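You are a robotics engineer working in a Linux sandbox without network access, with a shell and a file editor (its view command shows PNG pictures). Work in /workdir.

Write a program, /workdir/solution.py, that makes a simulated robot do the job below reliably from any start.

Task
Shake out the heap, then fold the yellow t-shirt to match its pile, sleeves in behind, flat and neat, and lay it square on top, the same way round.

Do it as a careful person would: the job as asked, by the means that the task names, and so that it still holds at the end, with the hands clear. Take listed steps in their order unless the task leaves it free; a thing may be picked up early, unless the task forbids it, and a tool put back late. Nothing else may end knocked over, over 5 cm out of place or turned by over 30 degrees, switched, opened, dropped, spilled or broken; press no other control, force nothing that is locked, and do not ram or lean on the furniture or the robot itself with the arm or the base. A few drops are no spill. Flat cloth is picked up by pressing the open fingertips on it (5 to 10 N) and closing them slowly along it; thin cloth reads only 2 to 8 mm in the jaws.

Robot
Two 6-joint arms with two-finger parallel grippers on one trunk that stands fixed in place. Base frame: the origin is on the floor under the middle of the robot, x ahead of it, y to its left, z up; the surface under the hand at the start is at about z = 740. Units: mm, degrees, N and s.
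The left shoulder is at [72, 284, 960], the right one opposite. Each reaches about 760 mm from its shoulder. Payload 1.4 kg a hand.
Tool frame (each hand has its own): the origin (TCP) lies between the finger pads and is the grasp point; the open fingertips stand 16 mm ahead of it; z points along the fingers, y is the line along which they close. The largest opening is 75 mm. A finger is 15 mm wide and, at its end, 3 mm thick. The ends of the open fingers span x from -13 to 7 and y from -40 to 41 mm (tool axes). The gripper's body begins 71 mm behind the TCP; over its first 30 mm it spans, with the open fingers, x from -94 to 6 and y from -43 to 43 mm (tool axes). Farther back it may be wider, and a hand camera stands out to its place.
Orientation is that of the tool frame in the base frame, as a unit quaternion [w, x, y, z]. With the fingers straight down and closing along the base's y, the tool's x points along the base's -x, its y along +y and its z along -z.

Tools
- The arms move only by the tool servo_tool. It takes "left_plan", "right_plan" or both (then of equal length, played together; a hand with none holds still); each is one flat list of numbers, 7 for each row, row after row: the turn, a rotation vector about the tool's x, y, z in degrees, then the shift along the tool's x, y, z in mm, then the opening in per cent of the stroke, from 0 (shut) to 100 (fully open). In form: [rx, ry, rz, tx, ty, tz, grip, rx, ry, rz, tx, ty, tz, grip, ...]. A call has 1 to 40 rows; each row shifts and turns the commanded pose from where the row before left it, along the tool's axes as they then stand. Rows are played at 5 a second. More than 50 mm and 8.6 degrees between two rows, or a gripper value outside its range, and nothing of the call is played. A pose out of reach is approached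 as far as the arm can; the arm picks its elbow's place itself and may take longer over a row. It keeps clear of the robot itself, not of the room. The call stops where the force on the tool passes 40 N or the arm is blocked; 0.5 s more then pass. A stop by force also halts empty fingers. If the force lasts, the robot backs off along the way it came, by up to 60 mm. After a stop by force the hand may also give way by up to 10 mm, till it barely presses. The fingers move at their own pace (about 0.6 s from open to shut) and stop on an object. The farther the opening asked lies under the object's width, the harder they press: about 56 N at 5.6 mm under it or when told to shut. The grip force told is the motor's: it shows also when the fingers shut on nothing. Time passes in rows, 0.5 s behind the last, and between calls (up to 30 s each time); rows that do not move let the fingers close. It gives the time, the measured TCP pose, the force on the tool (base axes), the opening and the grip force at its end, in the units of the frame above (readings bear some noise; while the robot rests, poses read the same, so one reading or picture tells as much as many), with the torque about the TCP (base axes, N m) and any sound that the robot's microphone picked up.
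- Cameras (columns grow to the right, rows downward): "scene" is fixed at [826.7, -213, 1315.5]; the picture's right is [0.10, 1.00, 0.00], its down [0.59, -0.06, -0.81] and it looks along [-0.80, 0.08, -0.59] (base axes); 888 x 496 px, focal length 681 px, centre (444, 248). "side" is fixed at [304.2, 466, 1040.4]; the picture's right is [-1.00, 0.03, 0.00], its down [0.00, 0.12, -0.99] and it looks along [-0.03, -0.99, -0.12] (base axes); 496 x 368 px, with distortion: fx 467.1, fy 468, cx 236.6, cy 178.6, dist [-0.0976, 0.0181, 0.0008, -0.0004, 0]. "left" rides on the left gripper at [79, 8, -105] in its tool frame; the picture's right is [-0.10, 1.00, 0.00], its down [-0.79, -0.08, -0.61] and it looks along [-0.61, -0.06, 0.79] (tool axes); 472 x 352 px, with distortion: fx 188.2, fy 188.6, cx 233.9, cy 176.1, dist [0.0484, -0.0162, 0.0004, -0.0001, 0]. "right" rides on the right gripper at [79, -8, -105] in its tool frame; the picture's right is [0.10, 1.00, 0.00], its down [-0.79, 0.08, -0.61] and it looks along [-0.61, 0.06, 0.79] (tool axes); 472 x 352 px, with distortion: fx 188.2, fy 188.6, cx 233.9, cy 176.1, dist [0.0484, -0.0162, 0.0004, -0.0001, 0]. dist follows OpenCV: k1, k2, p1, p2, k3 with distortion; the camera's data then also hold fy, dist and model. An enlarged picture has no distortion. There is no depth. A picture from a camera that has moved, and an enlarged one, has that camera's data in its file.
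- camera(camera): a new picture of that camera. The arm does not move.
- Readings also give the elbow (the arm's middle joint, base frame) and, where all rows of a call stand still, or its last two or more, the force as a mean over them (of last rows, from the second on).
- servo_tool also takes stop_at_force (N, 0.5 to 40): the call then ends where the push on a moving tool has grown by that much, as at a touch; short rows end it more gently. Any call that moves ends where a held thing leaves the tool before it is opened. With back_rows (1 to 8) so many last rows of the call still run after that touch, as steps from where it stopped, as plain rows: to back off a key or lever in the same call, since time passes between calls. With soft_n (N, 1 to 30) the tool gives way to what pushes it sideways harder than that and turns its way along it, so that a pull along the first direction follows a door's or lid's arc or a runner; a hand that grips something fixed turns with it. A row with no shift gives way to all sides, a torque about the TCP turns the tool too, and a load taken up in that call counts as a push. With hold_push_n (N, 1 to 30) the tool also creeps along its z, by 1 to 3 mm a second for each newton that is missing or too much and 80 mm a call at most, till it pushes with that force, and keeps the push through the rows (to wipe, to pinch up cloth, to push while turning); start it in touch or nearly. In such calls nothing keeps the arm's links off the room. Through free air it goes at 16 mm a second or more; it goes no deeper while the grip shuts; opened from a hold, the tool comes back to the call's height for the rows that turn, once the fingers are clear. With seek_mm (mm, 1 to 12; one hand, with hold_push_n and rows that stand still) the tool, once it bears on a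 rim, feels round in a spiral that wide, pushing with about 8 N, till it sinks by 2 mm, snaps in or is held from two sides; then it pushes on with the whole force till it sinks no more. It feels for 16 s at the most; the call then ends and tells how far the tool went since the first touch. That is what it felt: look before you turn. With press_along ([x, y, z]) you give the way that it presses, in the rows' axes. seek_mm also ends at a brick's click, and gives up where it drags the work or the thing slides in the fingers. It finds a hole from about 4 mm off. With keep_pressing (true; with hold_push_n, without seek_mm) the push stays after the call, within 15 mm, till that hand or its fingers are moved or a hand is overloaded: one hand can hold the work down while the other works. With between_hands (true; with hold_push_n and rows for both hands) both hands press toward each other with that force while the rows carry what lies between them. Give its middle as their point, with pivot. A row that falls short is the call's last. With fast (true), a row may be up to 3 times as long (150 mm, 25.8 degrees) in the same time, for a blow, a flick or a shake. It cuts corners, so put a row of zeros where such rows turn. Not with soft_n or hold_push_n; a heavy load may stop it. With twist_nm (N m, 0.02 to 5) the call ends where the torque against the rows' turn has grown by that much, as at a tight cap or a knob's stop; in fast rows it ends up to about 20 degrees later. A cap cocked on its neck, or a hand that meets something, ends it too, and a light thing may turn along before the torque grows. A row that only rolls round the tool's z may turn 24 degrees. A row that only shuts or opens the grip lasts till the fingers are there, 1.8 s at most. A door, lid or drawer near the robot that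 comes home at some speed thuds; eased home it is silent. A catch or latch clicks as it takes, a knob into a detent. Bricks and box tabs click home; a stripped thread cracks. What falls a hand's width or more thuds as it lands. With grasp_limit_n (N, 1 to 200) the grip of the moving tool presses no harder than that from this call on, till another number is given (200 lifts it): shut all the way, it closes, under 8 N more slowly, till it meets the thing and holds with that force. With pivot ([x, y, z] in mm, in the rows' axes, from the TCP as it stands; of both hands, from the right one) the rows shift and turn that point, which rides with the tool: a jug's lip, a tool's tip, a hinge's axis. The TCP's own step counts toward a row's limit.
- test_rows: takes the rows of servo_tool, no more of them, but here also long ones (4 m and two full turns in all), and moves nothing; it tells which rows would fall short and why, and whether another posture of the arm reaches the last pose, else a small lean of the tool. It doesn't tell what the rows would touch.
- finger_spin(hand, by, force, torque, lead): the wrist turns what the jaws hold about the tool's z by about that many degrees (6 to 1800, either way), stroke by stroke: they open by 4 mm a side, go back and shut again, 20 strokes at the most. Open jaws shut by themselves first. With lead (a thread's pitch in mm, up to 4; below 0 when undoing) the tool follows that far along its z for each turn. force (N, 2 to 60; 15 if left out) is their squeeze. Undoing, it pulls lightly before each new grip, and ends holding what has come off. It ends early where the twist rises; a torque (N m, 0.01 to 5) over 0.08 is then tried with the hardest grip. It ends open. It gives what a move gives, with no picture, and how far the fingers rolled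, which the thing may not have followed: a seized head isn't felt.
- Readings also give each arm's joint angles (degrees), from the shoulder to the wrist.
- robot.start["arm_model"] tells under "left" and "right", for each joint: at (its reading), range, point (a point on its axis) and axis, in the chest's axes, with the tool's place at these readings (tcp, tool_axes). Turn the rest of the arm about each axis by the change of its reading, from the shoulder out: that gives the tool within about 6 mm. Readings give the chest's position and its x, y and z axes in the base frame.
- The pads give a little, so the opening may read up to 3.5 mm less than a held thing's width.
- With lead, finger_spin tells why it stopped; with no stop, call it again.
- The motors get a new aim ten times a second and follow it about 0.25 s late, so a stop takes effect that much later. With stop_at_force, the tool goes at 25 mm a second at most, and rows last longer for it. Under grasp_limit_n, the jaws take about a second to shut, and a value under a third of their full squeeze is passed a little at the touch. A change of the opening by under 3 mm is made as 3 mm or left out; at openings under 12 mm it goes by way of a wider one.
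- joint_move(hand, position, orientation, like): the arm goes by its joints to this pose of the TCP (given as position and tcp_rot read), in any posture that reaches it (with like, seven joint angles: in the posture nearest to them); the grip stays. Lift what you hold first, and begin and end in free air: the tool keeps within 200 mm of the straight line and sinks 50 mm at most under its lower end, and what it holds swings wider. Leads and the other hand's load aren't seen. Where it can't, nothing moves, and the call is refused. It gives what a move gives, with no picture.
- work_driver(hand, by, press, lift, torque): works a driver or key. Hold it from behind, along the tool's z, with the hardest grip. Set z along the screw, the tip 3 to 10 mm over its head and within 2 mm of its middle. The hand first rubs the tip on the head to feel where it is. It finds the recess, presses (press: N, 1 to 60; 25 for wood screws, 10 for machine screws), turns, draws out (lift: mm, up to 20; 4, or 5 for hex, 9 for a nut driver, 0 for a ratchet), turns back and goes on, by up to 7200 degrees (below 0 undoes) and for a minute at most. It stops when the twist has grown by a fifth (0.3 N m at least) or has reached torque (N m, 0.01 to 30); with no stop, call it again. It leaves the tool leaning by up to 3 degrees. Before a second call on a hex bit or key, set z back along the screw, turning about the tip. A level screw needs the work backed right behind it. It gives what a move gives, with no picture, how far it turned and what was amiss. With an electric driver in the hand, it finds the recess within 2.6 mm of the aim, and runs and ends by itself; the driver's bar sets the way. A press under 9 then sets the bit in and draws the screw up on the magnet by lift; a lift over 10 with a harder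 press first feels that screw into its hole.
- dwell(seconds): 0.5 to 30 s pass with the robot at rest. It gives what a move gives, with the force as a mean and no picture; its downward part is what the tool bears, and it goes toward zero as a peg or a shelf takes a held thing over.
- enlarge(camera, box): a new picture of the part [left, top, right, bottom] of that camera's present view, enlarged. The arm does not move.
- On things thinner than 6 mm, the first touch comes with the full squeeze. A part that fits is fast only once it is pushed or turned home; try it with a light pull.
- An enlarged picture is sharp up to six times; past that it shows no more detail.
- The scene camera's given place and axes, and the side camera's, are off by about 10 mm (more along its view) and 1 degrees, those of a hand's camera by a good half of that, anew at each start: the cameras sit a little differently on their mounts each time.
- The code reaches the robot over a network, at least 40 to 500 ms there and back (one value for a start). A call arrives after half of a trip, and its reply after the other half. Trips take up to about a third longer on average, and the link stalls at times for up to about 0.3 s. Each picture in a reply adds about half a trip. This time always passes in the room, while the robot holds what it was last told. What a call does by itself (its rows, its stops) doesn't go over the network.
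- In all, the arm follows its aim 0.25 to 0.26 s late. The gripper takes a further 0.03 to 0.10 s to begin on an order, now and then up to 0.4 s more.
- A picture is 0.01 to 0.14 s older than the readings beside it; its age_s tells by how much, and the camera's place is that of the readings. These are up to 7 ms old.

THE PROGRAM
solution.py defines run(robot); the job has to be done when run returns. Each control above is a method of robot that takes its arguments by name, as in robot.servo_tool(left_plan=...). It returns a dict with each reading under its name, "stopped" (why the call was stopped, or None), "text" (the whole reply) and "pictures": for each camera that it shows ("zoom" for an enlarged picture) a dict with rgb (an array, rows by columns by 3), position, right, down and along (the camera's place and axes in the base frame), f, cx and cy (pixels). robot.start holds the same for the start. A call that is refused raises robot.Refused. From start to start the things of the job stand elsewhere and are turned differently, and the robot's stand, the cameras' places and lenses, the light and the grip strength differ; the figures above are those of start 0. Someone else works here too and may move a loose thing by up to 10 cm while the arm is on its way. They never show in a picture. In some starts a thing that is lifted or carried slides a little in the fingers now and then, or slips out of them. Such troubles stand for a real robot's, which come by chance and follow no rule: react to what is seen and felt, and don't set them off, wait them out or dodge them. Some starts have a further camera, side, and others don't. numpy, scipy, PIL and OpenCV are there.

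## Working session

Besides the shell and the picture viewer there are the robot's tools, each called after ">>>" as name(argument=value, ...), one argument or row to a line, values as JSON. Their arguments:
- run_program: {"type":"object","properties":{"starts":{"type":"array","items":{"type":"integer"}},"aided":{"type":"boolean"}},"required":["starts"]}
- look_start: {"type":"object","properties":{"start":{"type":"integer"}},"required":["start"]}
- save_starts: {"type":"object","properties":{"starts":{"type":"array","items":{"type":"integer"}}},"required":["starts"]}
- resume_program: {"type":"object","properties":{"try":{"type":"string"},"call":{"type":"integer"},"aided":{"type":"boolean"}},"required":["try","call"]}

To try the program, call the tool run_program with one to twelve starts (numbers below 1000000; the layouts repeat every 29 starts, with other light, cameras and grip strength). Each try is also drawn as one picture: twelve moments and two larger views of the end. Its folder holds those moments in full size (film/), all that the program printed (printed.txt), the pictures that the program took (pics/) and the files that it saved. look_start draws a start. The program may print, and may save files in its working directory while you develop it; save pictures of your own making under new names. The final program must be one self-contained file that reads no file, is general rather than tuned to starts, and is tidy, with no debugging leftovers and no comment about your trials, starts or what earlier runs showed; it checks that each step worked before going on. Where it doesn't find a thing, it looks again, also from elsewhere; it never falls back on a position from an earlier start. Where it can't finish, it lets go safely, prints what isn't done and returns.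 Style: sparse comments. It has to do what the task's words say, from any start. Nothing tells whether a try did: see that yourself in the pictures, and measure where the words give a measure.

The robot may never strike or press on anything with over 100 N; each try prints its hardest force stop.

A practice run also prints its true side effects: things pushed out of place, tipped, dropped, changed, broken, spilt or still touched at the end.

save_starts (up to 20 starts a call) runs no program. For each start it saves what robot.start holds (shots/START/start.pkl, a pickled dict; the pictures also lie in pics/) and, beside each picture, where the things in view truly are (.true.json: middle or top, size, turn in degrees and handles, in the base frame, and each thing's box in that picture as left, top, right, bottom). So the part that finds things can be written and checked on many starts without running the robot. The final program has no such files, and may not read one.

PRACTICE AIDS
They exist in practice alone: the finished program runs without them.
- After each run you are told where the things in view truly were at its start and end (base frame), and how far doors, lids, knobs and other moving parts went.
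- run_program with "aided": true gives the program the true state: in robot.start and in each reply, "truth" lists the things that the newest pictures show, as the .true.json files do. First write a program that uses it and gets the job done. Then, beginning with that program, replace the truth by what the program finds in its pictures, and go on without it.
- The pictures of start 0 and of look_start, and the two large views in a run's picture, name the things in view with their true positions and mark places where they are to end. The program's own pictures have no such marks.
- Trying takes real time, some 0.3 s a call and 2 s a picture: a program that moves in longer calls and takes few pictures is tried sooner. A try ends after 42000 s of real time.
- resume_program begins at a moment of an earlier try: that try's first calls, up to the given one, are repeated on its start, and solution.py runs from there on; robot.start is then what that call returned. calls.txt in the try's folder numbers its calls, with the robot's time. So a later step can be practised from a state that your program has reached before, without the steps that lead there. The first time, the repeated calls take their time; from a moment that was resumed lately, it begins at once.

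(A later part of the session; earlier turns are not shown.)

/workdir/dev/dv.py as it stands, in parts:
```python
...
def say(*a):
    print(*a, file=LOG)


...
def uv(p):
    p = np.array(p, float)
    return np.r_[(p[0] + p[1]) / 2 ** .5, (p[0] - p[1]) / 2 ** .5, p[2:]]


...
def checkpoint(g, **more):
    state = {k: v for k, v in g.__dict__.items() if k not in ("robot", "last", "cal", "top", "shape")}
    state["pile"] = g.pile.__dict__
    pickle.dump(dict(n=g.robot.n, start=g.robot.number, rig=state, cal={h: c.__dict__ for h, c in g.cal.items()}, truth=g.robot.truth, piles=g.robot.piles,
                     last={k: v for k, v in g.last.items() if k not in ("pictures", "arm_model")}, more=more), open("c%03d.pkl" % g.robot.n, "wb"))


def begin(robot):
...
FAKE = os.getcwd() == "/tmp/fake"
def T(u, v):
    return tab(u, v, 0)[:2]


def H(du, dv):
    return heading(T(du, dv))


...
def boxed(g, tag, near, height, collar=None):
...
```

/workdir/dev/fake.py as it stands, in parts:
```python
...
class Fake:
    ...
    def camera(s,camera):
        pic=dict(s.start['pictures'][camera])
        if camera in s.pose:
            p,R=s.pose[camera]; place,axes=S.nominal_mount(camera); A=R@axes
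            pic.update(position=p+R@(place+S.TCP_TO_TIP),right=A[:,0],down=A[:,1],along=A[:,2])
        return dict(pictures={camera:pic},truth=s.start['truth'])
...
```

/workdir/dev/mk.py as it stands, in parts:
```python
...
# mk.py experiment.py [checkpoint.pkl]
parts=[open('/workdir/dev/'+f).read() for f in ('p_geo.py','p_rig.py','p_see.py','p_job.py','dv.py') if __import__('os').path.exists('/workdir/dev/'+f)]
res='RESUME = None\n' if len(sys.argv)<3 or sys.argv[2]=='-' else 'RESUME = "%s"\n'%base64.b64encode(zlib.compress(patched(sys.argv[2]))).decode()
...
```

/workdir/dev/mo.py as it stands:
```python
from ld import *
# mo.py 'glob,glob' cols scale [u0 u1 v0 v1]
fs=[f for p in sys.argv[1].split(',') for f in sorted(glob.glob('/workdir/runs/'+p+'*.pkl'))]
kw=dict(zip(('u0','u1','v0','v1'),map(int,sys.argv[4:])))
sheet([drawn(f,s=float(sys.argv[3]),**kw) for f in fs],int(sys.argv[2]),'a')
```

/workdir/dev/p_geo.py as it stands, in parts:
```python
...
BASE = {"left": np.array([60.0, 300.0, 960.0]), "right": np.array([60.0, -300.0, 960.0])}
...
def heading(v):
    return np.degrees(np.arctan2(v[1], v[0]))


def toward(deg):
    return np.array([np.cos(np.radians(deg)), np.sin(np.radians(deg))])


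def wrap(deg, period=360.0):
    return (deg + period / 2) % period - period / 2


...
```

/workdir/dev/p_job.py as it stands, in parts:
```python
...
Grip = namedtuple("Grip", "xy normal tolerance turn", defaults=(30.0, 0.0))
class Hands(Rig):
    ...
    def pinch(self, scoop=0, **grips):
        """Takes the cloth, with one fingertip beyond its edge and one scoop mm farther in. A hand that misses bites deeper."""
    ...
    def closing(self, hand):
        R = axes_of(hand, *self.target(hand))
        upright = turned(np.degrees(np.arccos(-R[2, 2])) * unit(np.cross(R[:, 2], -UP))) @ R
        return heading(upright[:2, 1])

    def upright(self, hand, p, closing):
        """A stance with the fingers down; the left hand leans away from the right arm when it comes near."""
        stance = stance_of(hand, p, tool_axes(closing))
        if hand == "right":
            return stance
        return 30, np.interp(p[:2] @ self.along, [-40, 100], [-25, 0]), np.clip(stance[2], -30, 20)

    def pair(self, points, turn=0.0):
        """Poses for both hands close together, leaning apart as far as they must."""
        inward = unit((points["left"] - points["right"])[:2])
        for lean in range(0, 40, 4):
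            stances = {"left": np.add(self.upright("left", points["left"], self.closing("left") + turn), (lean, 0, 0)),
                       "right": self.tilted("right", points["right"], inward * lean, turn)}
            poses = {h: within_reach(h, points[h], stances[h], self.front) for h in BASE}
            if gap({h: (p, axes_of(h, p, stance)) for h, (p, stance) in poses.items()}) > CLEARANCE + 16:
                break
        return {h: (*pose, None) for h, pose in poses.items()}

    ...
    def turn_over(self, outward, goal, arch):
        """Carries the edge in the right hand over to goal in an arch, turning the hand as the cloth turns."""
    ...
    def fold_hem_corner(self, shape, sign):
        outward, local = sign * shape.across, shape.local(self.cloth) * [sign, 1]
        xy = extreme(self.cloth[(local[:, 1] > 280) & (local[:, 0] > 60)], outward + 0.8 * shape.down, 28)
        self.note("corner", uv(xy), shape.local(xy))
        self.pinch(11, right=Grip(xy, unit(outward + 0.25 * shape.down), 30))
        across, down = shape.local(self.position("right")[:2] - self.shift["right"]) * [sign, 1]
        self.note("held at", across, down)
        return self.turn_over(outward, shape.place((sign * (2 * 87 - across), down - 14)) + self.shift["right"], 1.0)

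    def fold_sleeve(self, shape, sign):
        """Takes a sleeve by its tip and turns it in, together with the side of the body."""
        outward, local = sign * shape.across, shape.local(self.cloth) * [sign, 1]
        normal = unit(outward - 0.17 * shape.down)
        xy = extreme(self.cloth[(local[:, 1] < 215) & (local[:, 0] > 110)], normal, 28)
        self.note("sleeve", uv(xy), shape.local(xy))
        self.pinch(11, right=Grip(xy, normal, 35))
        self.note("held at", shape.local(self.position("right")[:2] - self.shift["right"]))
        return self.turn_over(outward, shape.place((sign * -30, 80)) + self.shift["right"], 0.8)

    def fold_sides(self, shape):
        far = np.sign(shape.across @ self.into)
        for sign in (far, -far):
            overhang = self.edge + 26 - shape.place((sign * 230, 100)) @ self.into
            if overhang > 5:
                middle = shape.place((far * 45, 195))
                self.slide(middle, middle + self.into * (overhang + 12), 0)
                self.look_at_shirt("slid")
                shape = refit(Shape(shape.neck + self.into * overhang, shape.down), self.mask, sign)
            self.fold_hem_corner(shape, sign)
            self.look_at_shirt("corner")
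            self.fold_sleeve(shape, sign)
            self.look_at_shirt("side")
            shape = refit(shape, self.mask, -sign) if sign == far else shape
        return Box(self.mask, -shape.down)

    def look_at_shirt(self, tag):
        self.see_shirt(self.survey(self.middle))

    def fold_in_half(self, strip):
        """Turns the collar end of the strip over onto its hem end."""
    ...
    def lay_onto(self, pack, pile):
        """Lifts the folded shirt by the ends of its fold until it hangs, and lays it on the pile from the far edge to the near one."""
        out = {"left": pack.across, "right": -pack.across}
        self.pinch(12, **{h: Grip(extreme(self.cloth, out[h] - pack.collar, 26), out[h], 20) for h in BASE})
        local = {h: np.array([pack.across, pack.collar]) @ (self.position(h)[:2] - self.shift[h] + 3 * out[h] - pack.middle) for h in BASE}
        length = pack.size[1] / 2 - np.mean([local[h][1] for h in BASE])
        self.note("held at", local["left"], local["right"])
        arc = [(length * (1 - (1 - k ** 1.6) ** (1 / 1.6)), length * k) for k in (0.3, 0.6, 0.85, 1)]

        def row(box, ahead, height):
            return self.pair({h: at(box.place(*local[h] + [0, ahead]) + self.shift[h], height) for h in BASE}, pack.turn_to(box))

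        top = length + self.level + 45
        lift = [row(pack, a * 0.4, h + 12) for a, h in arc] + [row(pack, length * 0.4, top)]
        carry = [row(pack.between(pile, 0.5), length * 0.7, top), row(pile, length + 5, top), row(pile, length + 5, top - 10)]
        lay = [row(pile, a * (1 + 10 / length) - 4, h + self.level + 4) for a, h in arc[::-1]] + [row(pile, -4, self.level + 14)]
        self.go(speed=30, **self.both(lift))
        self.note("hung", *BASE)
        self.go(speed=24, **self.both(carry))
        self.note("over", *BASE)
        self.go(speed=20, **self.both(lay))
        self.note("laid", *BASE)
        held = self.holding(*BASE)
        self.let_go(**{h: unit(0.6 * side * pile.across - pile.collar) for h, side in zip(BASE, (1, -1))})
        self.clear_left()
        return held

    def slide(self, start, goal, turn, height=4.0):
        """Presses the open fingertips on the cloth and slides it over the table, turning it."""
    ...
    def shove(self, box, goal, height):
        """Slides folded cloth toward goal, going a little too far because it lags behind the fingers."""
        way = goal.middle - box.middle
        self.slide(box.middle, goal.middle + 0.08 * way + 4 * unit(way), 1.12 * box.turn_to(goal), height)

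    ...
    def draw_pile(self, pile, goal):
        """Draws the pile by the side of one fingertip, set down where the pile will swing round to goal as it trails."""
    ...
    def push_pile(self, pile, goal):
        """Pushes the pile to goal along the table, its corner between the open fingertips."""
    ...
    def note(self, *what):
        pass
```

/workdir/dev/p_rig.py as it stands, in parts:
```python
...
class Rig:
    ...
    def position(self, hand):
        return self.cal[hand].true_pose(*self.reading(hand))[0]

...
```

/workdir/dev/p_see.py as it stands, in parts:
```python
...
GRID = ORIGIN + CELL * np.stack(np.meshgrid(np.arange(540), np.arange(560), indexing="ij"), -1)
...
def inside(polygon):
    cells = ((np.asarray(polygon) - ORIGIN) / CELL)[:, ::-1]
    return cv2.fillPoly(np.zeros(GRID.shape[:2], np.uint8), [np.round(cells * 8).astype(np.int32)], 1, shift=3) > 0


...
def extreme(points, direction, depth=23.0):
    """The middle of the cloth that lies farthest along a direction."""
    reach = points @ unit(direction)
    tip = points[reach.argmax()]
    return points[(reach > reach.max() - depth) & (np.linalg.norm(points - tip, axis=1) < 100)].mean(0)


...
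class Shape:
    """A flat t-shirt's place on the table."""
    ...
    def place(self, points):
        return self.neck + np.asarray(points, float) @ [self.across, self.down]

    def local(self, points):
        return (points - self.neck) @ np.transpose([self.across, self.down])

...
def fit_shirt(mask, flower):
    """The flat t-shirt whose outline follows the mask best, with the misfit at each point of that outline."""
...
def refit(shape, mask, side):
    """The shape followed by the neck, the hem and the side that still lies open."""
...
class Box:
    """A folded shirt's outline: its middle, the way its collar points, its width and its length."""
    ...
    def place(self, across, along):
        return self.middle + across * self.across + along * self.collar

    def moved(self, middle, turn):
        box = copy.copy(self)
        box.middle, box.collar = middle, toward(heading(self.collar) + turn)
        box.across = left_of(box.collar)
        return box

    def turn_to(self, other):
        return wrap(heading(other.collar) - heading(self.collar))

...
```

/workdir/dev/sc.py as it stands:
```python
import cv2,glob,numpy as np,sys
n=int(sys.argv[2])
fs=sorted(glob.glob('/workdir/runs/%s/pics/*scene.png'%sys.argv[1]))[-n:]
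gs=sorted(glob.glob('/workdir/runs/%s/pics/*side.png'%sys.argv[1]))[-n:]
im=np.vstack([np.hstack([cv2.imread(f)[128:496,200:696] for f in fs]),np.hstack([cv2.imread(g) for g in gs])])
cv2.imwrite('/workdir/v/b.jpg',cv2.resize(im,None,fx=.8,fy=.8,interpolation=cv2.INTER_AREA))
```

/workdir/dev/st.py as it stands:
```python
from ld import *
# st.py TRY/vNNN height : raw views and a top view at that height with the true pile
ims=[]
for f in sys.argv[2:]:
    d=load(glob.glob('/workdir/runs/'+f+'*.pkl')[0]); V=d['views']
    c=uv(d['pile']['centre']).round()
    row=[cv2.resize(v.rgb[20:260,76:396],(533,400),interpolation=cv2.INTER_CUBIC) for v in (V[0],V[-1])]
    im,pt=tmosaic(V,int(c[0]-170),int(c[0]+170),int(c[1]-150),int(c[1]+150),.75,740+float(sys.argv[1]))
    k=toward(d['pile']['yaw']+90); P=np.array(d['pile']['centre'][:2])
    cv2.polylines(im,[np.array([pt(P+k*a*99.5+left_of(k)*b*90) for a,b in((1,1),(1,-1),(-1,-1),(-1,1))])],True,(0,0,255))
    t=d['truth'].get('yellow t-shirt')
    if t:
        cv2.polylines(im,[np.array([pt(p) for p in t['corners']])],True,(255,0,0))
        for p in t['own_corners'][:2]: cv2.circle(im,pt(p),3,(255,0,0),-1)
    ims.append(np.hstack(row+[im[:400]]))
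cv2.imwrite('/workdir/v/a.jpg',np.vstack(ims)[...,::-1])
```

View /workdir/v/b.jpg

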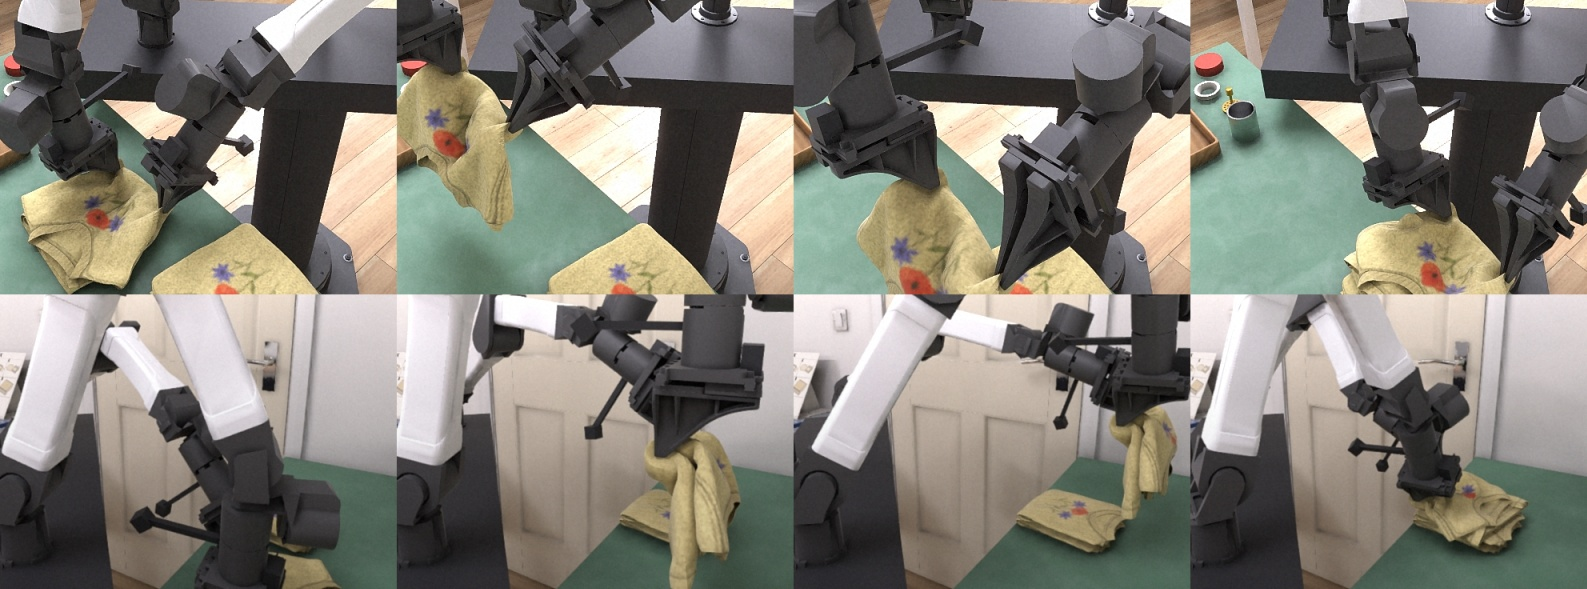

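View /workdir/v/a.jpg

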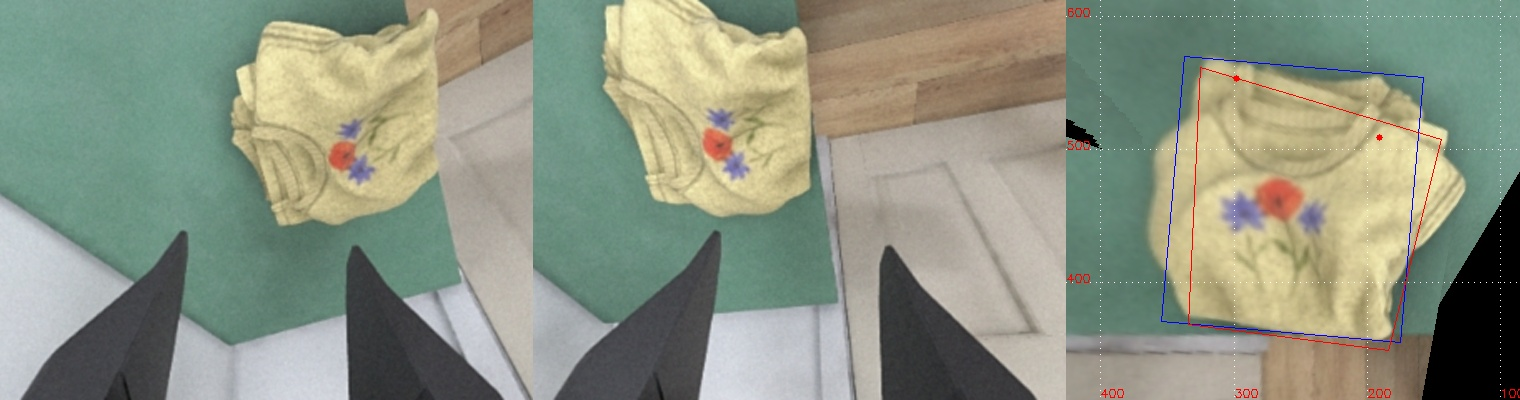

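```bash
cd /workdir/dev; grep -vE "PILE|aim" ../runs/042_start3/log.txt | head -48 | cut -c1-150; python3 mo.py '042_start3/v101,042_start3/v115,042_start3/v129,042_start3/v141,042_start3/v157,042_start3/v171' 3 1.1 -160 400 330 830
```

```text
== flat #101 t=119 top 760.0 open 0.98
    corner [-90. 650.] [132. 370.]
pressed  #104 t=123.0 r uv [-93. 658. 745.] err [-2.  6. 16.] F [0. 0. 6.] open 35.5 st [ -7.   5. -54.]
closed   #105 t=124.5 r uv [-89. 652. 744.] err [-5. 14. 17.] F [-1.  2. 10.] open 2.2 st [ -7.   5. -54.]
pinched  #106 t=125.3 r uv [-89. 637. 749.] err [-4. -3. -6.] F [-1.  0.  0.] open 2.2 st [ -7.   5. -54.]
    held at 120.52 369.65
folded   #107 t=127.2 r uv [-60. 576. 755.] err [3. 2. 1.] F [-0.  1.  1.] open 1.9 st [ 36. -19. -79.]
== corner #115 t=135 top 765.0 open 0.92
    sleeve [152. 778.] [212. 108.]
pressed  #118 t=139.3 r uv [151. 787. 748.] err [ 7.  9. 24.] F [-2. -3.  5.] open 37.4 st [ 35.  26. -26.]
closed   #119 t=140.9 r uv [159. 777. 748.] err [ 9. 19. 26.] F [-2. -3.  4.] open 2.2 st [ 35.  26. -26.]
pinched  #120 t=141.8 r uv [159. 779. 764.] err [2. 4. 5.] F [ 0.  1. -1.] open 2.2 st [ 35.  26. -26.]
    held at [207. 103.]
folded   #121 t=144.9 r uv [230. 553. 759.] err [3. 2. 6.] F [-1. -1.  1.] open 2.2 st [ 20. -35. -45.]
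== side #129 t=153 top 777.0 open 0.71
pressed  #131 t=156.3 r uv [ 95. 598. 744.] err [ 6.  3. 15.] F [-1. -1.  6.] open 75.1 st [ 0. -0.  2.]
slid     #133 t=158.7 r uv [ 95. 656. 747.] err [ 5. -6. 18.] F [-1. -3.  4.] open 75.1 st [ 0. -0. -2.]
== slid #141 t=166 top 778.0 open 0.68
    corner [-24. 446.] [-135.  342.]
pressed  #146 t=171.9 r uv [-25. 439. 742.] err [ 3.  1. 12.] F [ 0. -4. 20.] open 35.1 st [  8.  -5. -57.]
closed   #147 t=173.4 r uv [-28. 457. 740.] err [-1.  4. 13.] F [ 1. -4. 16.] open 2.2 st [  8.  -5. -57.]
pinched  #148 t=174.2 r uv [-31. 450. 752.] err [-5. -4. -3.] F [ 0.  0. -0.] open 2.2 st [  8.  -5. -57.]
    held at 129.02 347.98
folded   #149 t=176.1 r uv [-30. 536. 758.] err [1. 1. 5.] F [-0. -2.  1.] open 2.2 st [-34.  22. -50.]
== corner #157 t=184 top 778.0 open 0.63
    sleeve [228. 415.] [-205.   97.]
pressed  #160 t=187.7 r uv [234. 409. 743.] err [ 7. -3. 15.] F [ 2. -1.  8.] open 36.6 st [ 0. -9. -2.]
closed   #161 t=189.2 r uv [227. 429. 741.] err [ 6. -1. 16.] F [-1. -2.  6.] open 2.2 st [ 0. -9. -2.]
pinched  #162 t=190.1 r uv [223. 426. 752.] err [-1. -2. -2.] F [-1. -1.  1.] open 2.2 st [ 0. -9. -2.]
    held at [-195.  103.]
folded   #163 t=193.0 r uv [213. 647. 760.] err [ 3. -4.  7.] F [-1. -1.  1.] open 2.2 st [ 12.  31. -57.]
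== side #171 t=201 top 776.0 open 0.49
[ 98. 604.] [180. 378.] 11.3099365234375
pressed  #173 t=204.6 r uv [ 96. 604. 744.] err [ 6.  3. 14.] F [ 1. -0.  4.] open 75.1 st [ 0. -0. -1.]
slid     #175 t=207.7 r uv [105. 461. 743.] err [16. 17. 12.] F [0. 3. 9.] open 74.7 st [ 0. -0.  1.]
== strip2 #183 t=214 top 776.0 open 0.49
pressed  #187 t=219.2 l uv [282. 388. 745.] err [ 3.  9. 20.] F [ 1. -1.  9.] open 36.3 st [ 22.  -4. -16.]
pressed  #187 t=219.2 r uv [265. 547. 747.] err [ 9.  5. 20.] F [-0.  1.  7.] open 38.5 st [  4.  24. -91.]
closed   #188 t=220.7 l uv [264. 401. 745.] err [ 3. 19. 23.] F [-1.  0.  6.] open 1.9 st [ 22.  -4. -16.]
closed   #188 t=220.7 r uv [261. 543. 745.] err [19. 10. 20.] F [1. 1. 7.] open 2.2 st [  4.  24. -91.]
pinched  #189 t=221.5 l uv [266. 395. 757.] err [ 1.  1. -0.] F [ 0. -3.  0.] open 1.9 st [ 22.  -4. -16.]
pinched  #189 t=221.5 r uv [247. 532. 752.] err [-1. -6. -5.] F [-1. -1. -1.] open 1.9 st [  4.  24. -91.]
halved   #190 t=225.1 l uv [-45. 389. 766.] err [5. 3. 7.] F [-0. -1.  0.] open 1.9 st [ 46. -25. -30.]
halved   #190 t=225.1 r uv [-54. 525. 761.] err [2. 2. 3.] F [ 1. -0.  0.] open 1.9 st [ -14.    7. -108.]
== half #197 t=234 top 806.0 open 0.25
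== half #197 [-17. 470.] theta 195 [175. 177.] fill 0.96
pressed  #202 t=241.2 r uv [-14. 465. 749.] err [ 3.  4. 16.] F [-1.  2. 16.] open 74.7 st [ 0. -0. 58.]
slid     #204 t=245.9 r uv [ 24. 510. 747.] err [-12.   3.  15.] F [-4. -1.  8.] open 74.7 st [  0.  -0. -58.]
```

View /workdir/v/a.jpg

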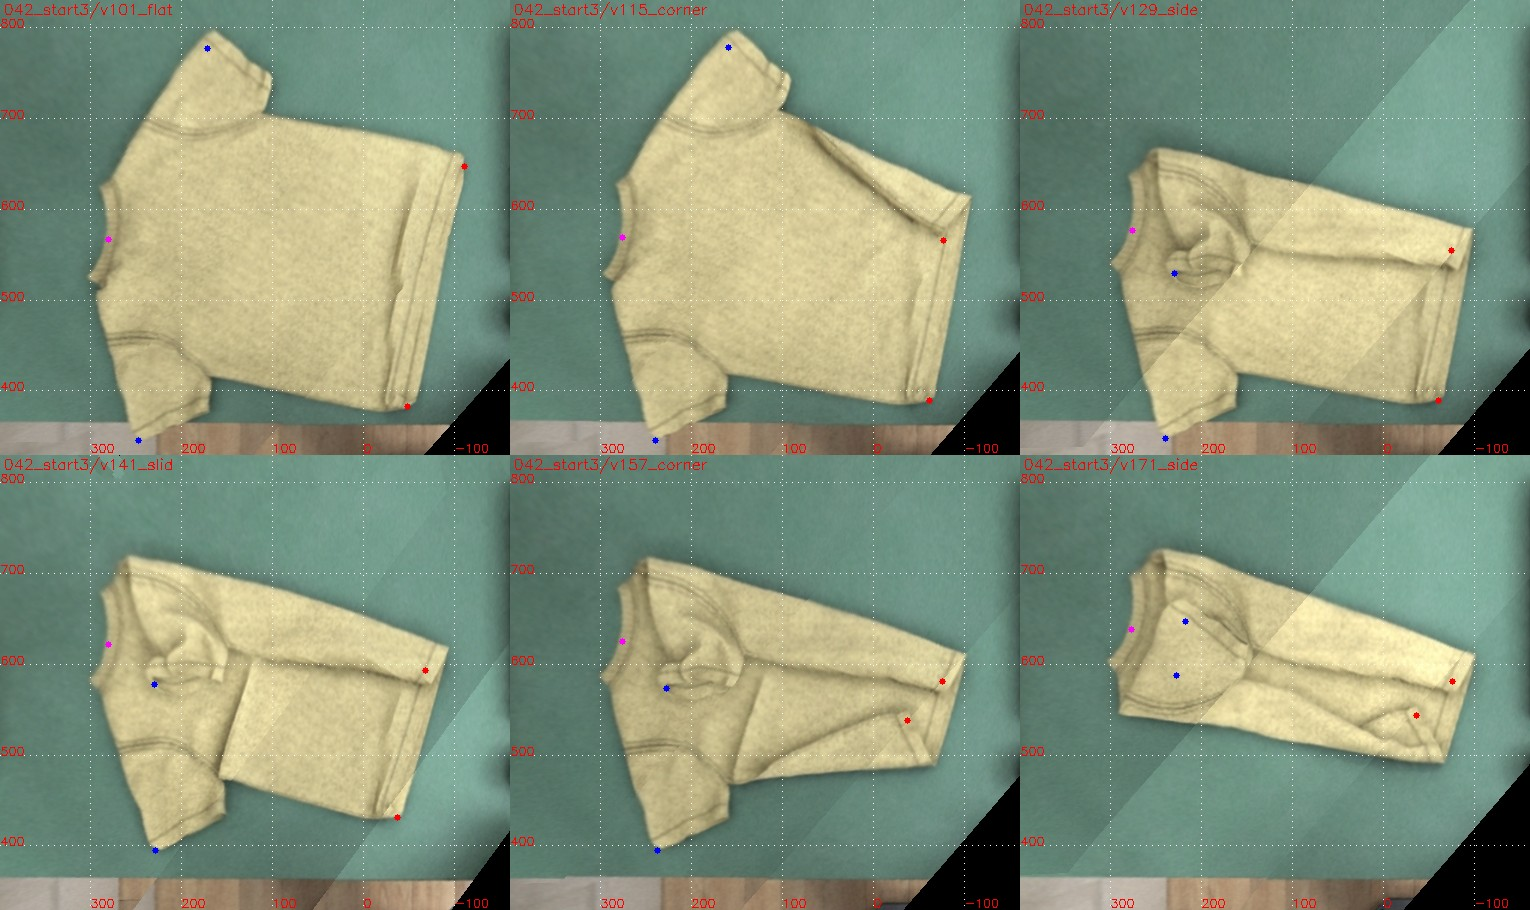

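```bash
cd /workdir/dev; python3 - <<'E'
s=open('p_job.py').read()
s=s.replace("shape.place((sign * (2 * 87 - across), down - 14))","shape.place((sign * (2 * 91 - across), down - 8))")
s=s.replace('''        self.note("held at", shape.local(self.position("right")[:2] - self.shift["right"]))
        return self.turn_over(outward, shape.place((sign * -30, 80)) + self.shift["right"], 0.8)''','''        across, down = shape.local(self.position("right")[:2] - self.shift["right"]) * [sign, 1]
        self.note("held at", across, down)
        return self.turn_over(outward, shape.place((sign * (2 * 90 - across), down + 2)) + self.shift["right"], 0.8)''')
s=s.replace('''                middle = shape.place((far * 45, 195))
                self.slide(middle, middle + self.into * (overhang + 12), 0)
                self.look_at_shirt("slid")
                shape = refit(Shape(shape.neck + self.into * overhang, shape.down), self.mask, sign)
''','''                chest, turn = shape.place((sign * 60, 115)), np.degrees((overhang + 12) / 270) * np.sign(shape.across @ -self.into)
                self.slide(chest, chest + far * shape.across * (overhang + 12), turn)
                self.look_at_shirt("slid")
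                shape = refit(Shape(shape.neck + self.into * overhang * 1.4, toward(heading(shape.down) + turn)), self.mask, sign)
''')
s=s.replace("self.position(h)[:2] - self.shift[h] + 3 * out[h] - pack.middle","self.position(h)[:2] - self.shift[h] + 12 * out[h] - pack.middle")
open('p_job.py','w').write(s)
E
cat > e45.py <<'E'


def run(robot):
    g, _ = begin(robot)
    g.level = 41.0
    g.look_at_shirt("flat")
    strip = g.fold_sides(fit_shirt(g.mask, None))
    say(uv(strip.middle), strip.size, 45 - heading(strip.collar))
    goal = strip.moved(strip.middle + g.into * (g.edge + 112 - strip.middle @ g.into), wrap(heading(g.along) - heading(strip.collar)))
    g.shove(strip, goal, 6)
    g.middle = goal.middle
    g.look_at_shirt("strip2")
    strip = Box(g.mask, g.along)
    g.fold_in_half(strip)
    g.middle = strip.middle - 110 * strip.collar
    g.look_at_shirt("half")
E
python3 - <<'E'
import numpy as np
# sign check: collar +u, down=-u; pushing the chest toward +v turns the collar from +u toward +v, i.e. world heading falls
down=-np.array([1,1])/2**.5; across=np.array([-down[1],down[0]]); into=np.array([1,-1])/2**.5
print('across.into',across@into,'-> turn sign',np.sign(across@-into))
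E
python3 mk.py e45.py ../runs/024_start3/c095.pkl; python3 fake.py 3; tail -5 /tmp/fake/log.txt
```

```text
across.into 0.9999999999999998 -> turn sign -1.0
start 3 time 223.0999999999999
pinched  #190 t=210.1 l uv [257.9 398.3 752.9] err [ 1.3  6.2 -4.7] F [0. 0. 0.] open 3 st [ 21.6  -4.  -14.8]
pinched  #190 t=210.1 r uv [246.8 545.3 763.7] err [2.3 4.6 6. ] F [0. 0. 0.] open 3 st [  2.8  19.8 -90.7]
halved   #191 t=213.5 l uv [-62.5 423.4 753.2] err [ 1.3  6.8 -4.8] F [0. 0. 0.] open 3 st [ 49. -25. -30.]
halved   #191 t=213.5 r uv [-65.6 568.5 761.7] err [2.3 4.7 3.6] F [0. 0. 0.] open 3 st [  -3.7    1.3 -108. ]
== half #200 t=223 top 760.0 open 0.98
```

>>> resume_program(
  try="024_start3",
  call=95,
  aided=true,
)

```text
start 3: the program ran to its end; ended at 237 s after 105 calls; force stops 0; side effects: none; picture: runs/045_start3/film.png
truly, at the start (base frame, mm): yellow t-shirt middle [398.0, -245.0, 773.0], its own corners (two of the hem, then the upper outer ends) [[473.0, -299.0, 750.0], [434.0, -225.0, 741.0], [389.0, -142.0, 745.0], [367.0, -335.0, 741.0]], the middle of its top edge [311.0, -214.0, 745.0], 21% lying open; steel pot middle [198.0, -467.0, 768.0], turned 135.0 degrees; door middle [475.0, 546.0, 999.0], turned to 0.0 degrees (shut 0.0, open 100.0); brass sieve middle [136.0, -508.0, 764.0], turned 135.0 degrees; door lever middle [679.0, 342.0, 1021.0], turned to -0.0 degrees (shut 0.0, open 40.0); splash ring middle [98.0, -567.0, 747.0], turned 135.0 degrees; washer lid middle [19.0, -589.0, 750.0], turned 135.0 degrees; wooden caddy middle [251.0, -675.0, 756.0], turned -135.0 degrees
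truly, at the end (base frame, mm): yellow t-shirt middle [319.0, -348.0, 752.0], its own corners (two of the hem, then the upper outer ends) [[292.0, -445.0, 748.0], [220.0, -339.0, 749.0], [315.0, -392.0, 745.0], [277.0, -332.0, 750.0]], the middle of its top edge [254.0, -426.0, 742.0], 30% lying open; steel pot middle [198.0, -467.0, 768.0], turned 135.0 degrees; door middle [475.0, 546.0, 999.0], turned to 0.0 degrees (shut 0.0, open 100.0); brass sieve middle [136.0, -508.0, 764.0], turned 135.0 degrees; door lever middle [679.0, 342.0, 1021.0], turned to -0.0 degrees (shut 0.0, open 40.0); wooden caddy middle [251.0, -675.0, 756.0], turned -135.0 degrees; splash ring middle [98.0, -567.0, 747.0], turned 135.0 degrees
truly, parts that move: door turns from 0 (shut) to 100 (open) degrees: 0 at the start, 0 to 0 on the way, 0 at the end; door lever turns from 0 (shut) to 40 (open) degrees: -0 at the start, -0 to -0 on the way, -0 at the end
```

```bash
cd /workdir/dev; grep -E "held|halved|pinched|^\[|==" ../runs/045_start3/log.txt | cut -c1-110; python3 mo.py '045_start3/v129,045_start3/v141,045_start3/v171,045_start3/v183,045_start3/v2*half' 3 1.1 -160 400 330 760
```

```text
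== flat #101 t=119 top 760.0 open 0.98
pinched  #106 t=125.3 r uv [-90. 635. 748.] err [-5. -4. -7.] F [-1.  1.  0.] open 2.2 st [ -7.   5. -54.]
    held at 119.27 371.13
== corner #115 t=135 top 756.0 open 0.97
pinched  #120 t=141.8 r uv [159. 779. 765.] err [1. 4. 6.] F [-2. -3.  0.] open 2.2 st [ 35.  26. -26.]
    held at 208.29 103.34
== side #129 t=152 top 779.0 open 0.74
== slid #141 t=166 top 776.0 open 0.74
pinched  #149 t=175.4 r uv [-22. 417. 756.] err [-4. -4. -1.] F [ 1. -0. -2.] open 2.2 st [ -8. -17. -34.]
    held at 115.57 367.96
== corner #158 t=185 top 776.0 open 0.71
pinched  #163 t=191.1 r uv [246. 433. 750.] err [-2. -3. -5.] F [-1. -0. -0.] open 2.2 st [-2. -9. 11.]
    held at 202.88 113.26
== side #172 t=201 top 772.0 open 0.57
[ 90. 577.] [193. 378.] 19.798877716064453
== strip2 #184 t=215 top 771.0 open 0.55
pinched  #190 t=221.8 l uv [258. 420. 758.] err [-1.  2. -0.] F [ 0. -3.  0.] open 3.0 st [ 27.  -5. -10.]
pinched  #190 t=221.8 r uv [250. 537. 755.] err [-0. -6. -4.] F [-1. -1. -0.] open 2.2 st [  6.  33. -84.]
halved   #191 t=225.6 l uv [-59. 431. 775.] err [ 1.  8. 17.] F [-0.  1.  1.] open 3.0 st [ 49. -25. -30.]
halved   #191 t=225.6 r uv [-65. 542. 763.] err [3. 2. 5.] F [ 1. -0.  1.] open 2.2 st [ -15.    6. -108.]
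== half #200 t=236 top 784.0 open 0.3
```

View /workdir/v/a.jpg

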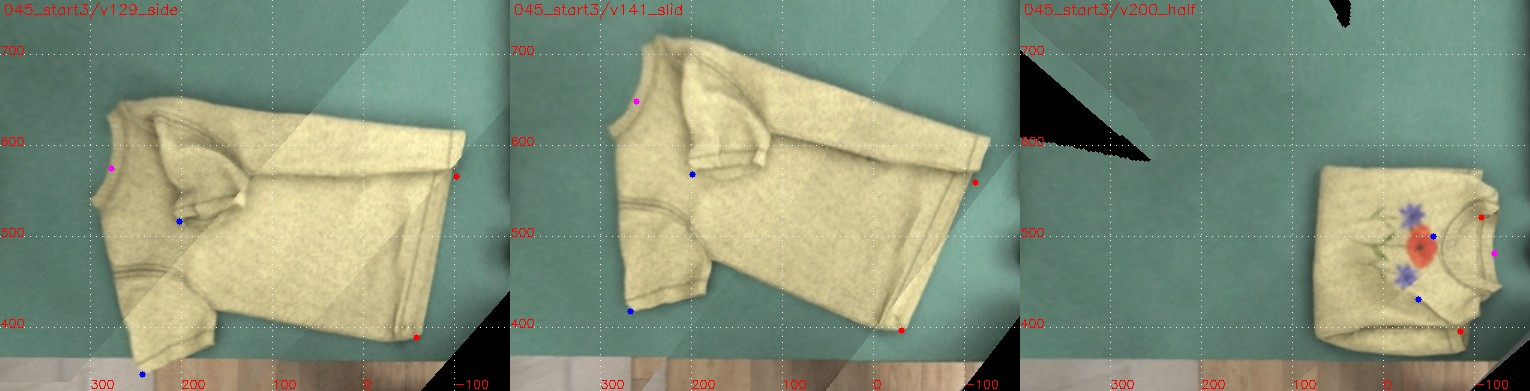

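```bash
cd /workdir/dev; python3 mo.py '045_start3/v115,045_start3/v158,045_start3/v172,045_start3/v184' 4 1.25 -140 340 330 760
```

```text
(no output)
```

View /workdir/v/a.jpg

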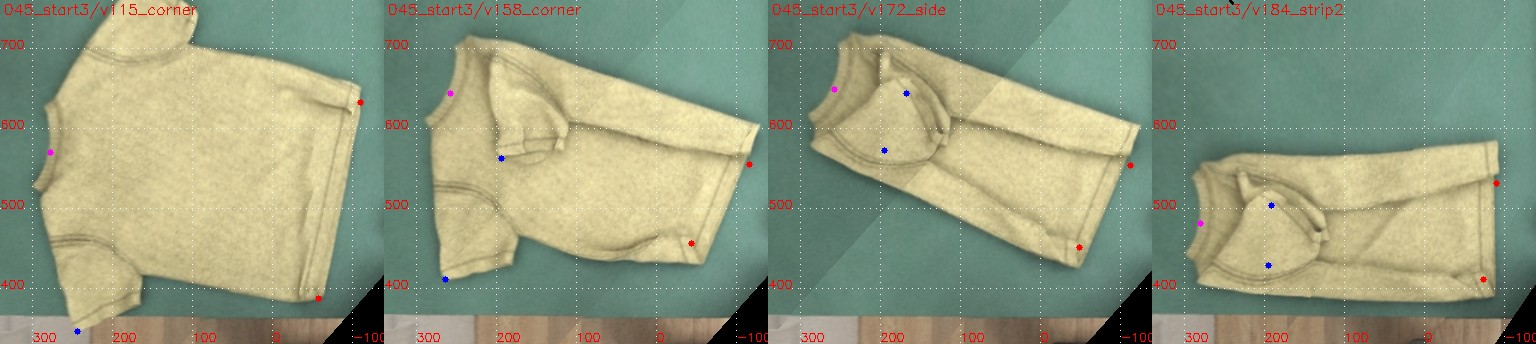

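```bash
cd /workdir/dev; python3 - <<'E'
s=open('p_job.py').read()
s=s.replace('''    def upright(self, hand, p, closing):''','''    def upright(self, hand, p, closing, most=20):''').replace("np.clip(stance[2], -30, 20)","np.clip(stance[2], -30, most)")
s=s.replace('''self.upright("left", points["left"], self.closing("left") + turn), (lean, 0, 0))''','''self.upright("left", points["left"], self.closing("left") + turn, 100), (lean, 0, 0))''')
s=s.replace('''        self.pinch(12, **{h: Grip(extreme(self.cloth, out[h] - pack.collar, 26), out[h], 20) for h in BASE})
''','''        self.pinch(10, **{h: Grip(extreme(self.cloth, out[h] - pack.collar, 30) - 4 * out[h], 0.15 * out[h] - pack.collar, 20) for h in BASE})
''')
s=s.replace("self.shift[h] + 12 * out[h] - pack.middle","self.shift[h] + 9 * out[h] - pack.middle")
open('p_job.py','w').write(s)
E
cat > e46.py <<'E'


def run(robot):
    g, more = begin(robot)
    g.level = 41.0
    pack = boxed(g, "half", T(-25, 480), 22, -g.along)
    pick = pack.moved(T(35, 510), wrap(H(1, 1.1) - heading(pack.collar)))
    g.shove(pack, pick, 16)
    home = pile = boxed(g, "pile", g.pile.middle, g.level)
    goal = pile.moved(T(285, 465), wrap(H(1, 6) - heading(pile.collar)))
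    for _ in range(3):
        g.draw_pile(pile, goal)
        pile = boxed(g, "pile", goal.middle, g.level)
        if np.linalg.norm(pile.middle - goal.middle) < 22 and abs(pile.turn_to(goal)) < 14:
            break
    pack = boxed(g, "pack", pick.middle, 22, pick.collar)
    checkpoint(g, home=home.__dict__, pile=pile.__dict__, pack=pack.__dict__)
    if FAKE:
        pile, pack = goal, pick
        pack.mask = inside([pack.place(a * 90, b * 98) for a, b in ((1, 1), (1, -1), (-1, -1), (-1, 1))])
    g.mask, g.cloth = pack.mask, GRID[pack.mask]
    base = Hands.note

    def shots(g, tag, *what):
        base(g, tag, *what)
        if tag in ("hung", "over", "laid", "pinched"):
            g.robot.camera(camera="scene")
            g.robot.camera(camera="side")
    Hands.note = shots
    g.lay_onto(pack, pile)
    boxed(g, "stack", pile.middle, 55, pile.collar)
    checkpoint(g, home=home.__dict__, pile=pile.__dict__, pack=pack.__dict__)
    g.push_pile(pile, home)
    boxed(g, "stack2", home.middle, 55, home.collar)
E
python3 mk.py e46.py ../runs/045_start3/c200.pkl; python3 fake.py 3; grep -v PILE /tmp/fake/log.txt | tail -19 | cut -c1-120
```

```text
start 3 time 307.79999999999995
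    aim left [0. 0.] 1.0 [ -0.   2. -11.]
    aim right [0. 0.] 1.0 [-3.  2.  2.]
pressed  #236 t=276.2 l uv [ 32. 382. 747.] err [ 1. -2. 23.] F [ 0.  0. 36.] open 32.0 st [33. -7. 27.]
pressed  #236 t=276.2 r uv [-80. 490. 737.] err [-1. -3. 15.] F [ 0.  0. 11.] open 34.0 st [-3. 22. 58.]
closed   #237 t=277.6 l uv [ 44. 393. 747.] err [ 1. -2. 27.] F [ 0.  0. 39.] open 3 st [33. -7. 27.]
closed   #237 t=277.6 r uv [-69. 499. 737.] err [-1. -4. 18.] F [ 0.  0. 14.] open 3 st [-3. 22. 58.]
pinched  #238 t=278.4 l uv [ 36. 405. 748.] err [  1.  -2. -11.] F [0. 0. 1.] open 3 st [33. -7. 27.]
pinched  #238 t=278.4 r uv [-68. 501. 759.] err [-1. -3.  2.] F [0. 0. 0.] open 3 st [-3. 22. 58.]
    held at [ 80. -77.] [-79. -76.]
hung     #241 t=281.2 l uv [ 91. 452. 987.] err [  1.   2. -12.] F [0. 0. 0.] open 3 st [48. -2. 35.]
hung     #241 t=281.2 r uv [ -28.  555. 1001.] err [-0. -3.  2.] F [0. 0. 0.] open 3 st [ 3. -0. 61.]
over     #244 t=284.6 l uv [382. 553. 976.] err [  1.   1. -13.] F [0. 0. 0.] open 3 st [62.  0. 93.]
over     #244 t=284.6 r uv [224. 575. 990.] err [-0. -4.  1.] F [0. 0. 0.] open 3 st [ 14.   9. 108.]
laid     #247 t=288.6 l uv [352. 371. 784.] err [  1.  -1. -11.] F [0. 0. 0.] open 3 st [50.  0. 93.]
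laid     #247 t=288.6 r uv [193. 395. 796.] err [-1. -4.  1.] F [0. 0. 0.] open 3 st [ 17.  10. 108.]
== stack #255 t=296 top 784.0 open 0.3
behind   #257 t=299.0 r uv [187. 379. 746.] err [-1. -4.  6.] F [0. 0. 6.] open 75.0 st [29. -8. 14.]
pushed   #258 t=303.8 r uv [436. 470. 749.] err [-1. -5.  7.] F [ 0.  0. 11.] open 75.0 st [ 45. -15.  15.]
== stack2 #263 t=308 top 784.0 open 0.3
```

>>> resume_program(
  try="045_start3",
  call=200,
  aided=true,
)

```text
start 3: the program ran to its end; ended at 329 s after 69 calls; force stops 0; side effects: none; picture: runs/046_start3/film.png
truly, at the start (base frame, mm): yellow t-shirt middle [398.0, -245.0, 773.0], its own corners (two of the hem, then the upper outer ends) [[473.0, -299.0, 750.0], [434.0, -225.0, 741.0], [389.0, -142.0, 745.0], [367.0, -335.0, 741.0]], the middle of its top edge [311.0, -214.0, 745.0], 21% lying open; steel pot middle [198.0, -467.0, 768.0], turned 135.0 degrees; door middle [475.0, 546.0, 999.0], turned to 0.0 degrees (shut 0.0, open 100.0); brass sieve middle [136.0, -508.0, 764.0], turned 135.0 degrees; door lever middle [679.0, 342.0, 1021.0], turned to -0.0 degrees (shut 0.0, open 40.0); splash ring middle [98.0, -567.0, 747.0], turned 135.0 degrees; washer lid middle [19.0, -589.0, 750.0], turned 135.0 degrees; wooden caddy middle [251.0, -675.0, 756.0], turned -135.0 degrees
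truly, at the end (base frame, mm): yellow t-shirt middle [769.0, -53.0, 789.0], its own corners (two of the hem, then the upper outer ends) [[880.0, -84.0, 759.0], [678.0, -167.0, 745.0], [770.0, -113.0, 789.0], [861.0, -89.0, 787.0]], the middle of its top edge [830.0, -138.0, 781.0], 36% lying open; folded yellow t-shirt middle [761.0, -60.0, 770.0], turned -155.0 degrees; folded yellow t-shirt middle [742.0, -52.0, 750.0], turned -157.0 degrees; door middle [475.0, 546.0, 999.0], turned to 0.0 degrees (shut 0.0, open 100.0); door lever middle [679.0, 342.0, 1021.0], turned to -0.0 degrees (shut 0.0, open 40.0)
truly, parts that move: door turns from 0 (shut) to 100 (open) degrees: 0 at the start, 0 to 0 on the way, 0 at the end; door lever turns from 0 (shut) to 40 (open) degrees: -0 at the start, -0 to -0 on the way, -0 at the end
```

```bash
cd /workdir/dev; grep -v aim ../runs/046_start3/log.txt | grep -v " top "| cut -c1-125; python3 sc.py 046_start3 4; python3 st.py 55 '046_start3/v*stack.' '046_start3/v*stack2' 2>&1 | tail -1 || true; ls ../runs/046_start3/*.pkl
```

```text
   PILE []
== half #204 [-25. 471.] theta 182 [200. 192.] fill 0.94
pressed  #209 t=246.9 r uv [-25. 470. 745.] err [ 4.  5. 12.] F [-2. -1. 14.] open 74.7 st [ 0. -0. 72.]
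slid     #211 t=252.4 r uv [ 40. 513. 746.] err [-6. -6. 13.] F [-1. -2.  9.] open 75.1 st [  0.  -0. -72.]
   PILE [([509.0, 546.0, 770.0], -132.0, 0), ([513.0, 540.0, 750.0], -134.0, 0)]
== pile #217 [511. 550.] theta 90 [158. 191.] fill 0.94
on pile  #219 t=262.9 r uv [455. 519. 776.] err [18.  7. 42.] F [ 0. -0.  3.] open 0.0 st [58. -0. 90.]
drawn    #220 t=266.4 r uv [247. 451. 770.] err [21. 10. 36.] F [2. 1. 4.] open 0.0 st [58. -0. 90.]
   PILE [([301.0, 479.0, 770.0], -132.0, 0), ([307.0, 474.0, 750.0], -135.0, 0)]
== pile #225 [305. 486.] theta 90 [160. 188.] fill 0.95
on pile  #227 t=276.2 r uv [305. 436. 772.] err [16.  6. 31.] F [ 0. -1.  3.] open 0.0 st [58. -0. 90.]
drawn    #228 t=277.5 r uv [281. 421. 771.] err [20. 12. 30.] F [1. 1. 1.] open 0.0 st [58. -0. 90.]
   PILE [([282.0, 467.0, 770.0], -131.0, 0), ([288.0, 462.0, 750.0], -133.0, 0)]
== pile #233 [284. 473.] theta 86 [162. 189.] fill 0.95
   PILE [([282.0, 467.0, 770.0], -131.0, 0), ([288.0, 462.0, 750.0], -133.0, 0)]
== pack #237 [ 38. 506.] theta 39 [195. 193.] fill 0.95
pressed  #242 t=292.8 l uv [ 16. 386. 751.] err [-2. 17. 26.] F [-0. -0.  6.] open 33.7 st [33. -6. 25.]
pressed  #242 t=292.8 r uv [-71. 516. 745.] err [ 0. -1. 12.] F [-1. -1.  6.] open 38.1 st [-6. 21. 49.]
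closed   #243 t=294.2 l uv [ 19. 403. 752.] err [-11.  23.  30.] F [ 0. -1.  5.] open 4.1 st [33. -6. 25.]
closed   #243 t=294.2 r uv [-54. 520. 746.] err [ 2. -5. 16.] F [-2. -2.  8.] open 7.0 st [-6. 21. 49.]
pinched  #244 t=295.1 l uv [ 24. 393. 761.] err [1. 2. 2.] F [ 0. -1.  0.] open 3.7 st [33. -6. 25.]
pinched  #244 t=295.1 r uv [-56. 520. 756.] err [ 1. -7. -1.] F [-1.  0. -0.] open 6.3 st [-6. 21. 49.]
    held at [ 85. -76.] [-72. -66.]
hung     #247 t=298.5 l uv [ 77. 429. 985.] err [-4.  1. -8.] F [-0.  3.  1.] open 3.7 st [44. -3. 33.]
hung     #247 t=298.5 r uv [ -8. 564. 987.] err [ 1. -4. -6.] F [-0. -1.  0.] open 6.3 st [ 3. -0. 54.]
over     #250 t=302.6 l uv [369. 559. 983.] err [-4.  1.  0.] F [-1. -2. -0.] open 3.3 st [ 62.   0. 100.]
over     #250 t=302.6 r uv [217. 590. 989.] err [ 1. -0.  5.] F [-1. -3. -1.] open 5.9 st [ 12.   6. 108.]
laid     #253 t=307.3 l uv [357. 387. 802.] err [-3.  5.  7.] F [-1.  1.  1.] open 3.3 st [ 50.   0. 100.]
laid     #253 t=307.3 r uv [208. 419. 801.] err [4. 4. 6.] F [-1.  0. -0.] open 5.9 st [ 17.  11. 108.]
   PILE [([282.0, 467.0, 770.0], -131.0, 0), ([288.0, 462.0, 750.0], -133.0, 0)]
== stack #261 [294. 476.] theta 77 [249. 206.] fill 0.87
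behind   #263 t=319.4 r uv [199. 385. 745.] err [3. 0. 5.] F [-1.  0.  0.] open 75.1 st [ 28. -10.  19.]
pushed   #264 t=324.2 r uv [453. 483. 747.] err [-1.  1.  5.] F [-4. -1.  2.] open 75.1 st [ 47. -16.  15.]
   PILE [([496.0, 581.0, 770.0], -155.0, 0), ([488.0, 561.0, 750.0], -157.0, 0)]
== stack2 #269 [513. 600.] theta 116 [259. 205.] fill 0.88
IndexError: list index out of range
../runs/046_start3/c237.pkl
../runs/046_start3/c261.pkl
../runs/046_start3/v204_half.pkl
../runs/046_start3/v217_pile.pkl
../runs/046_start3/v225_pile.pkl
../runs/046_start3/v233_pile.pkl
../runs/046_start3/v237_pack.pkl
../runs/046_start3/v261_stack.pkl
../runs/046_start3/v269_stack2.pkl
```

View /workdir/v/b.jpg

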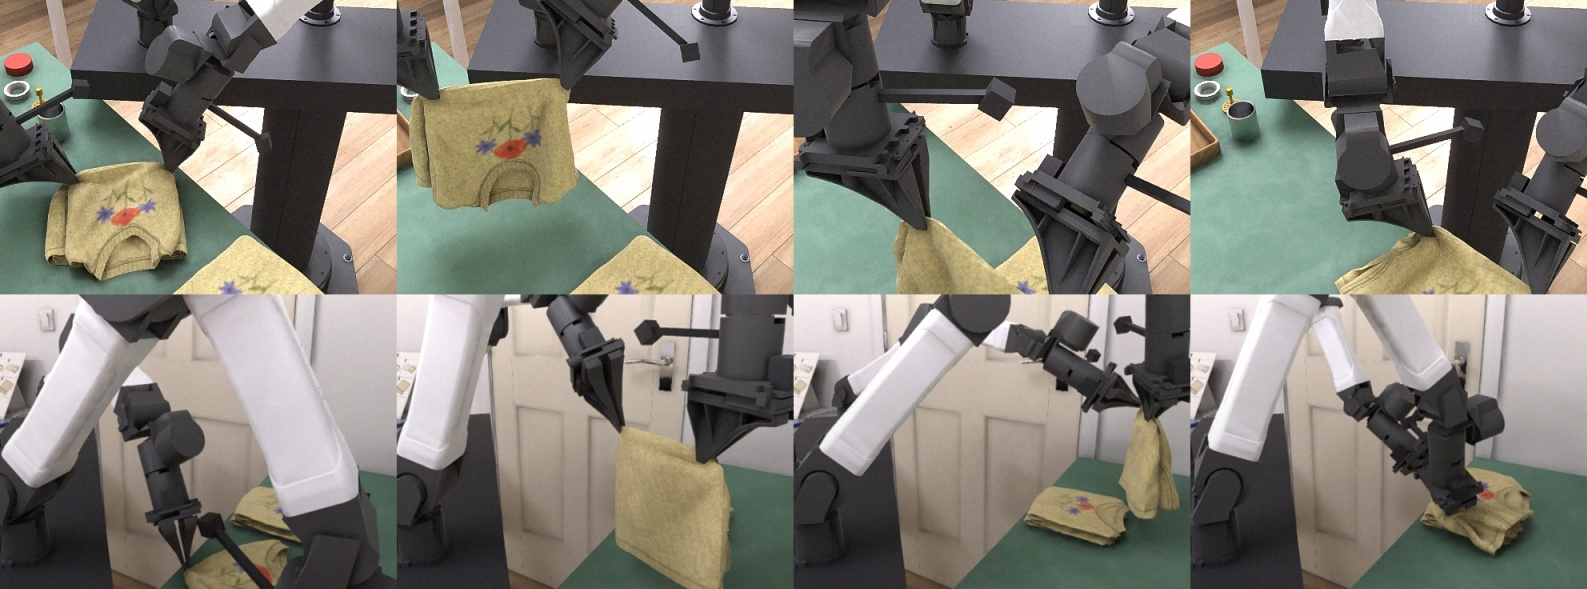

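```bash
cd /workdir/dev; python3 st.py 50 '046_start3/v237' '046_start3/v261' '046_start3/v269'; python3 - <<'E'
import cv2
im=cv2.imread('/workdir/v/a.jpg'); cv2.imwrite('/workdir/v/a.jpg',cv2.resize(im,None,fx=.8,fy=.8,interpolation=cv2.INTER_AREA))
E
```

```text
(no output)
```

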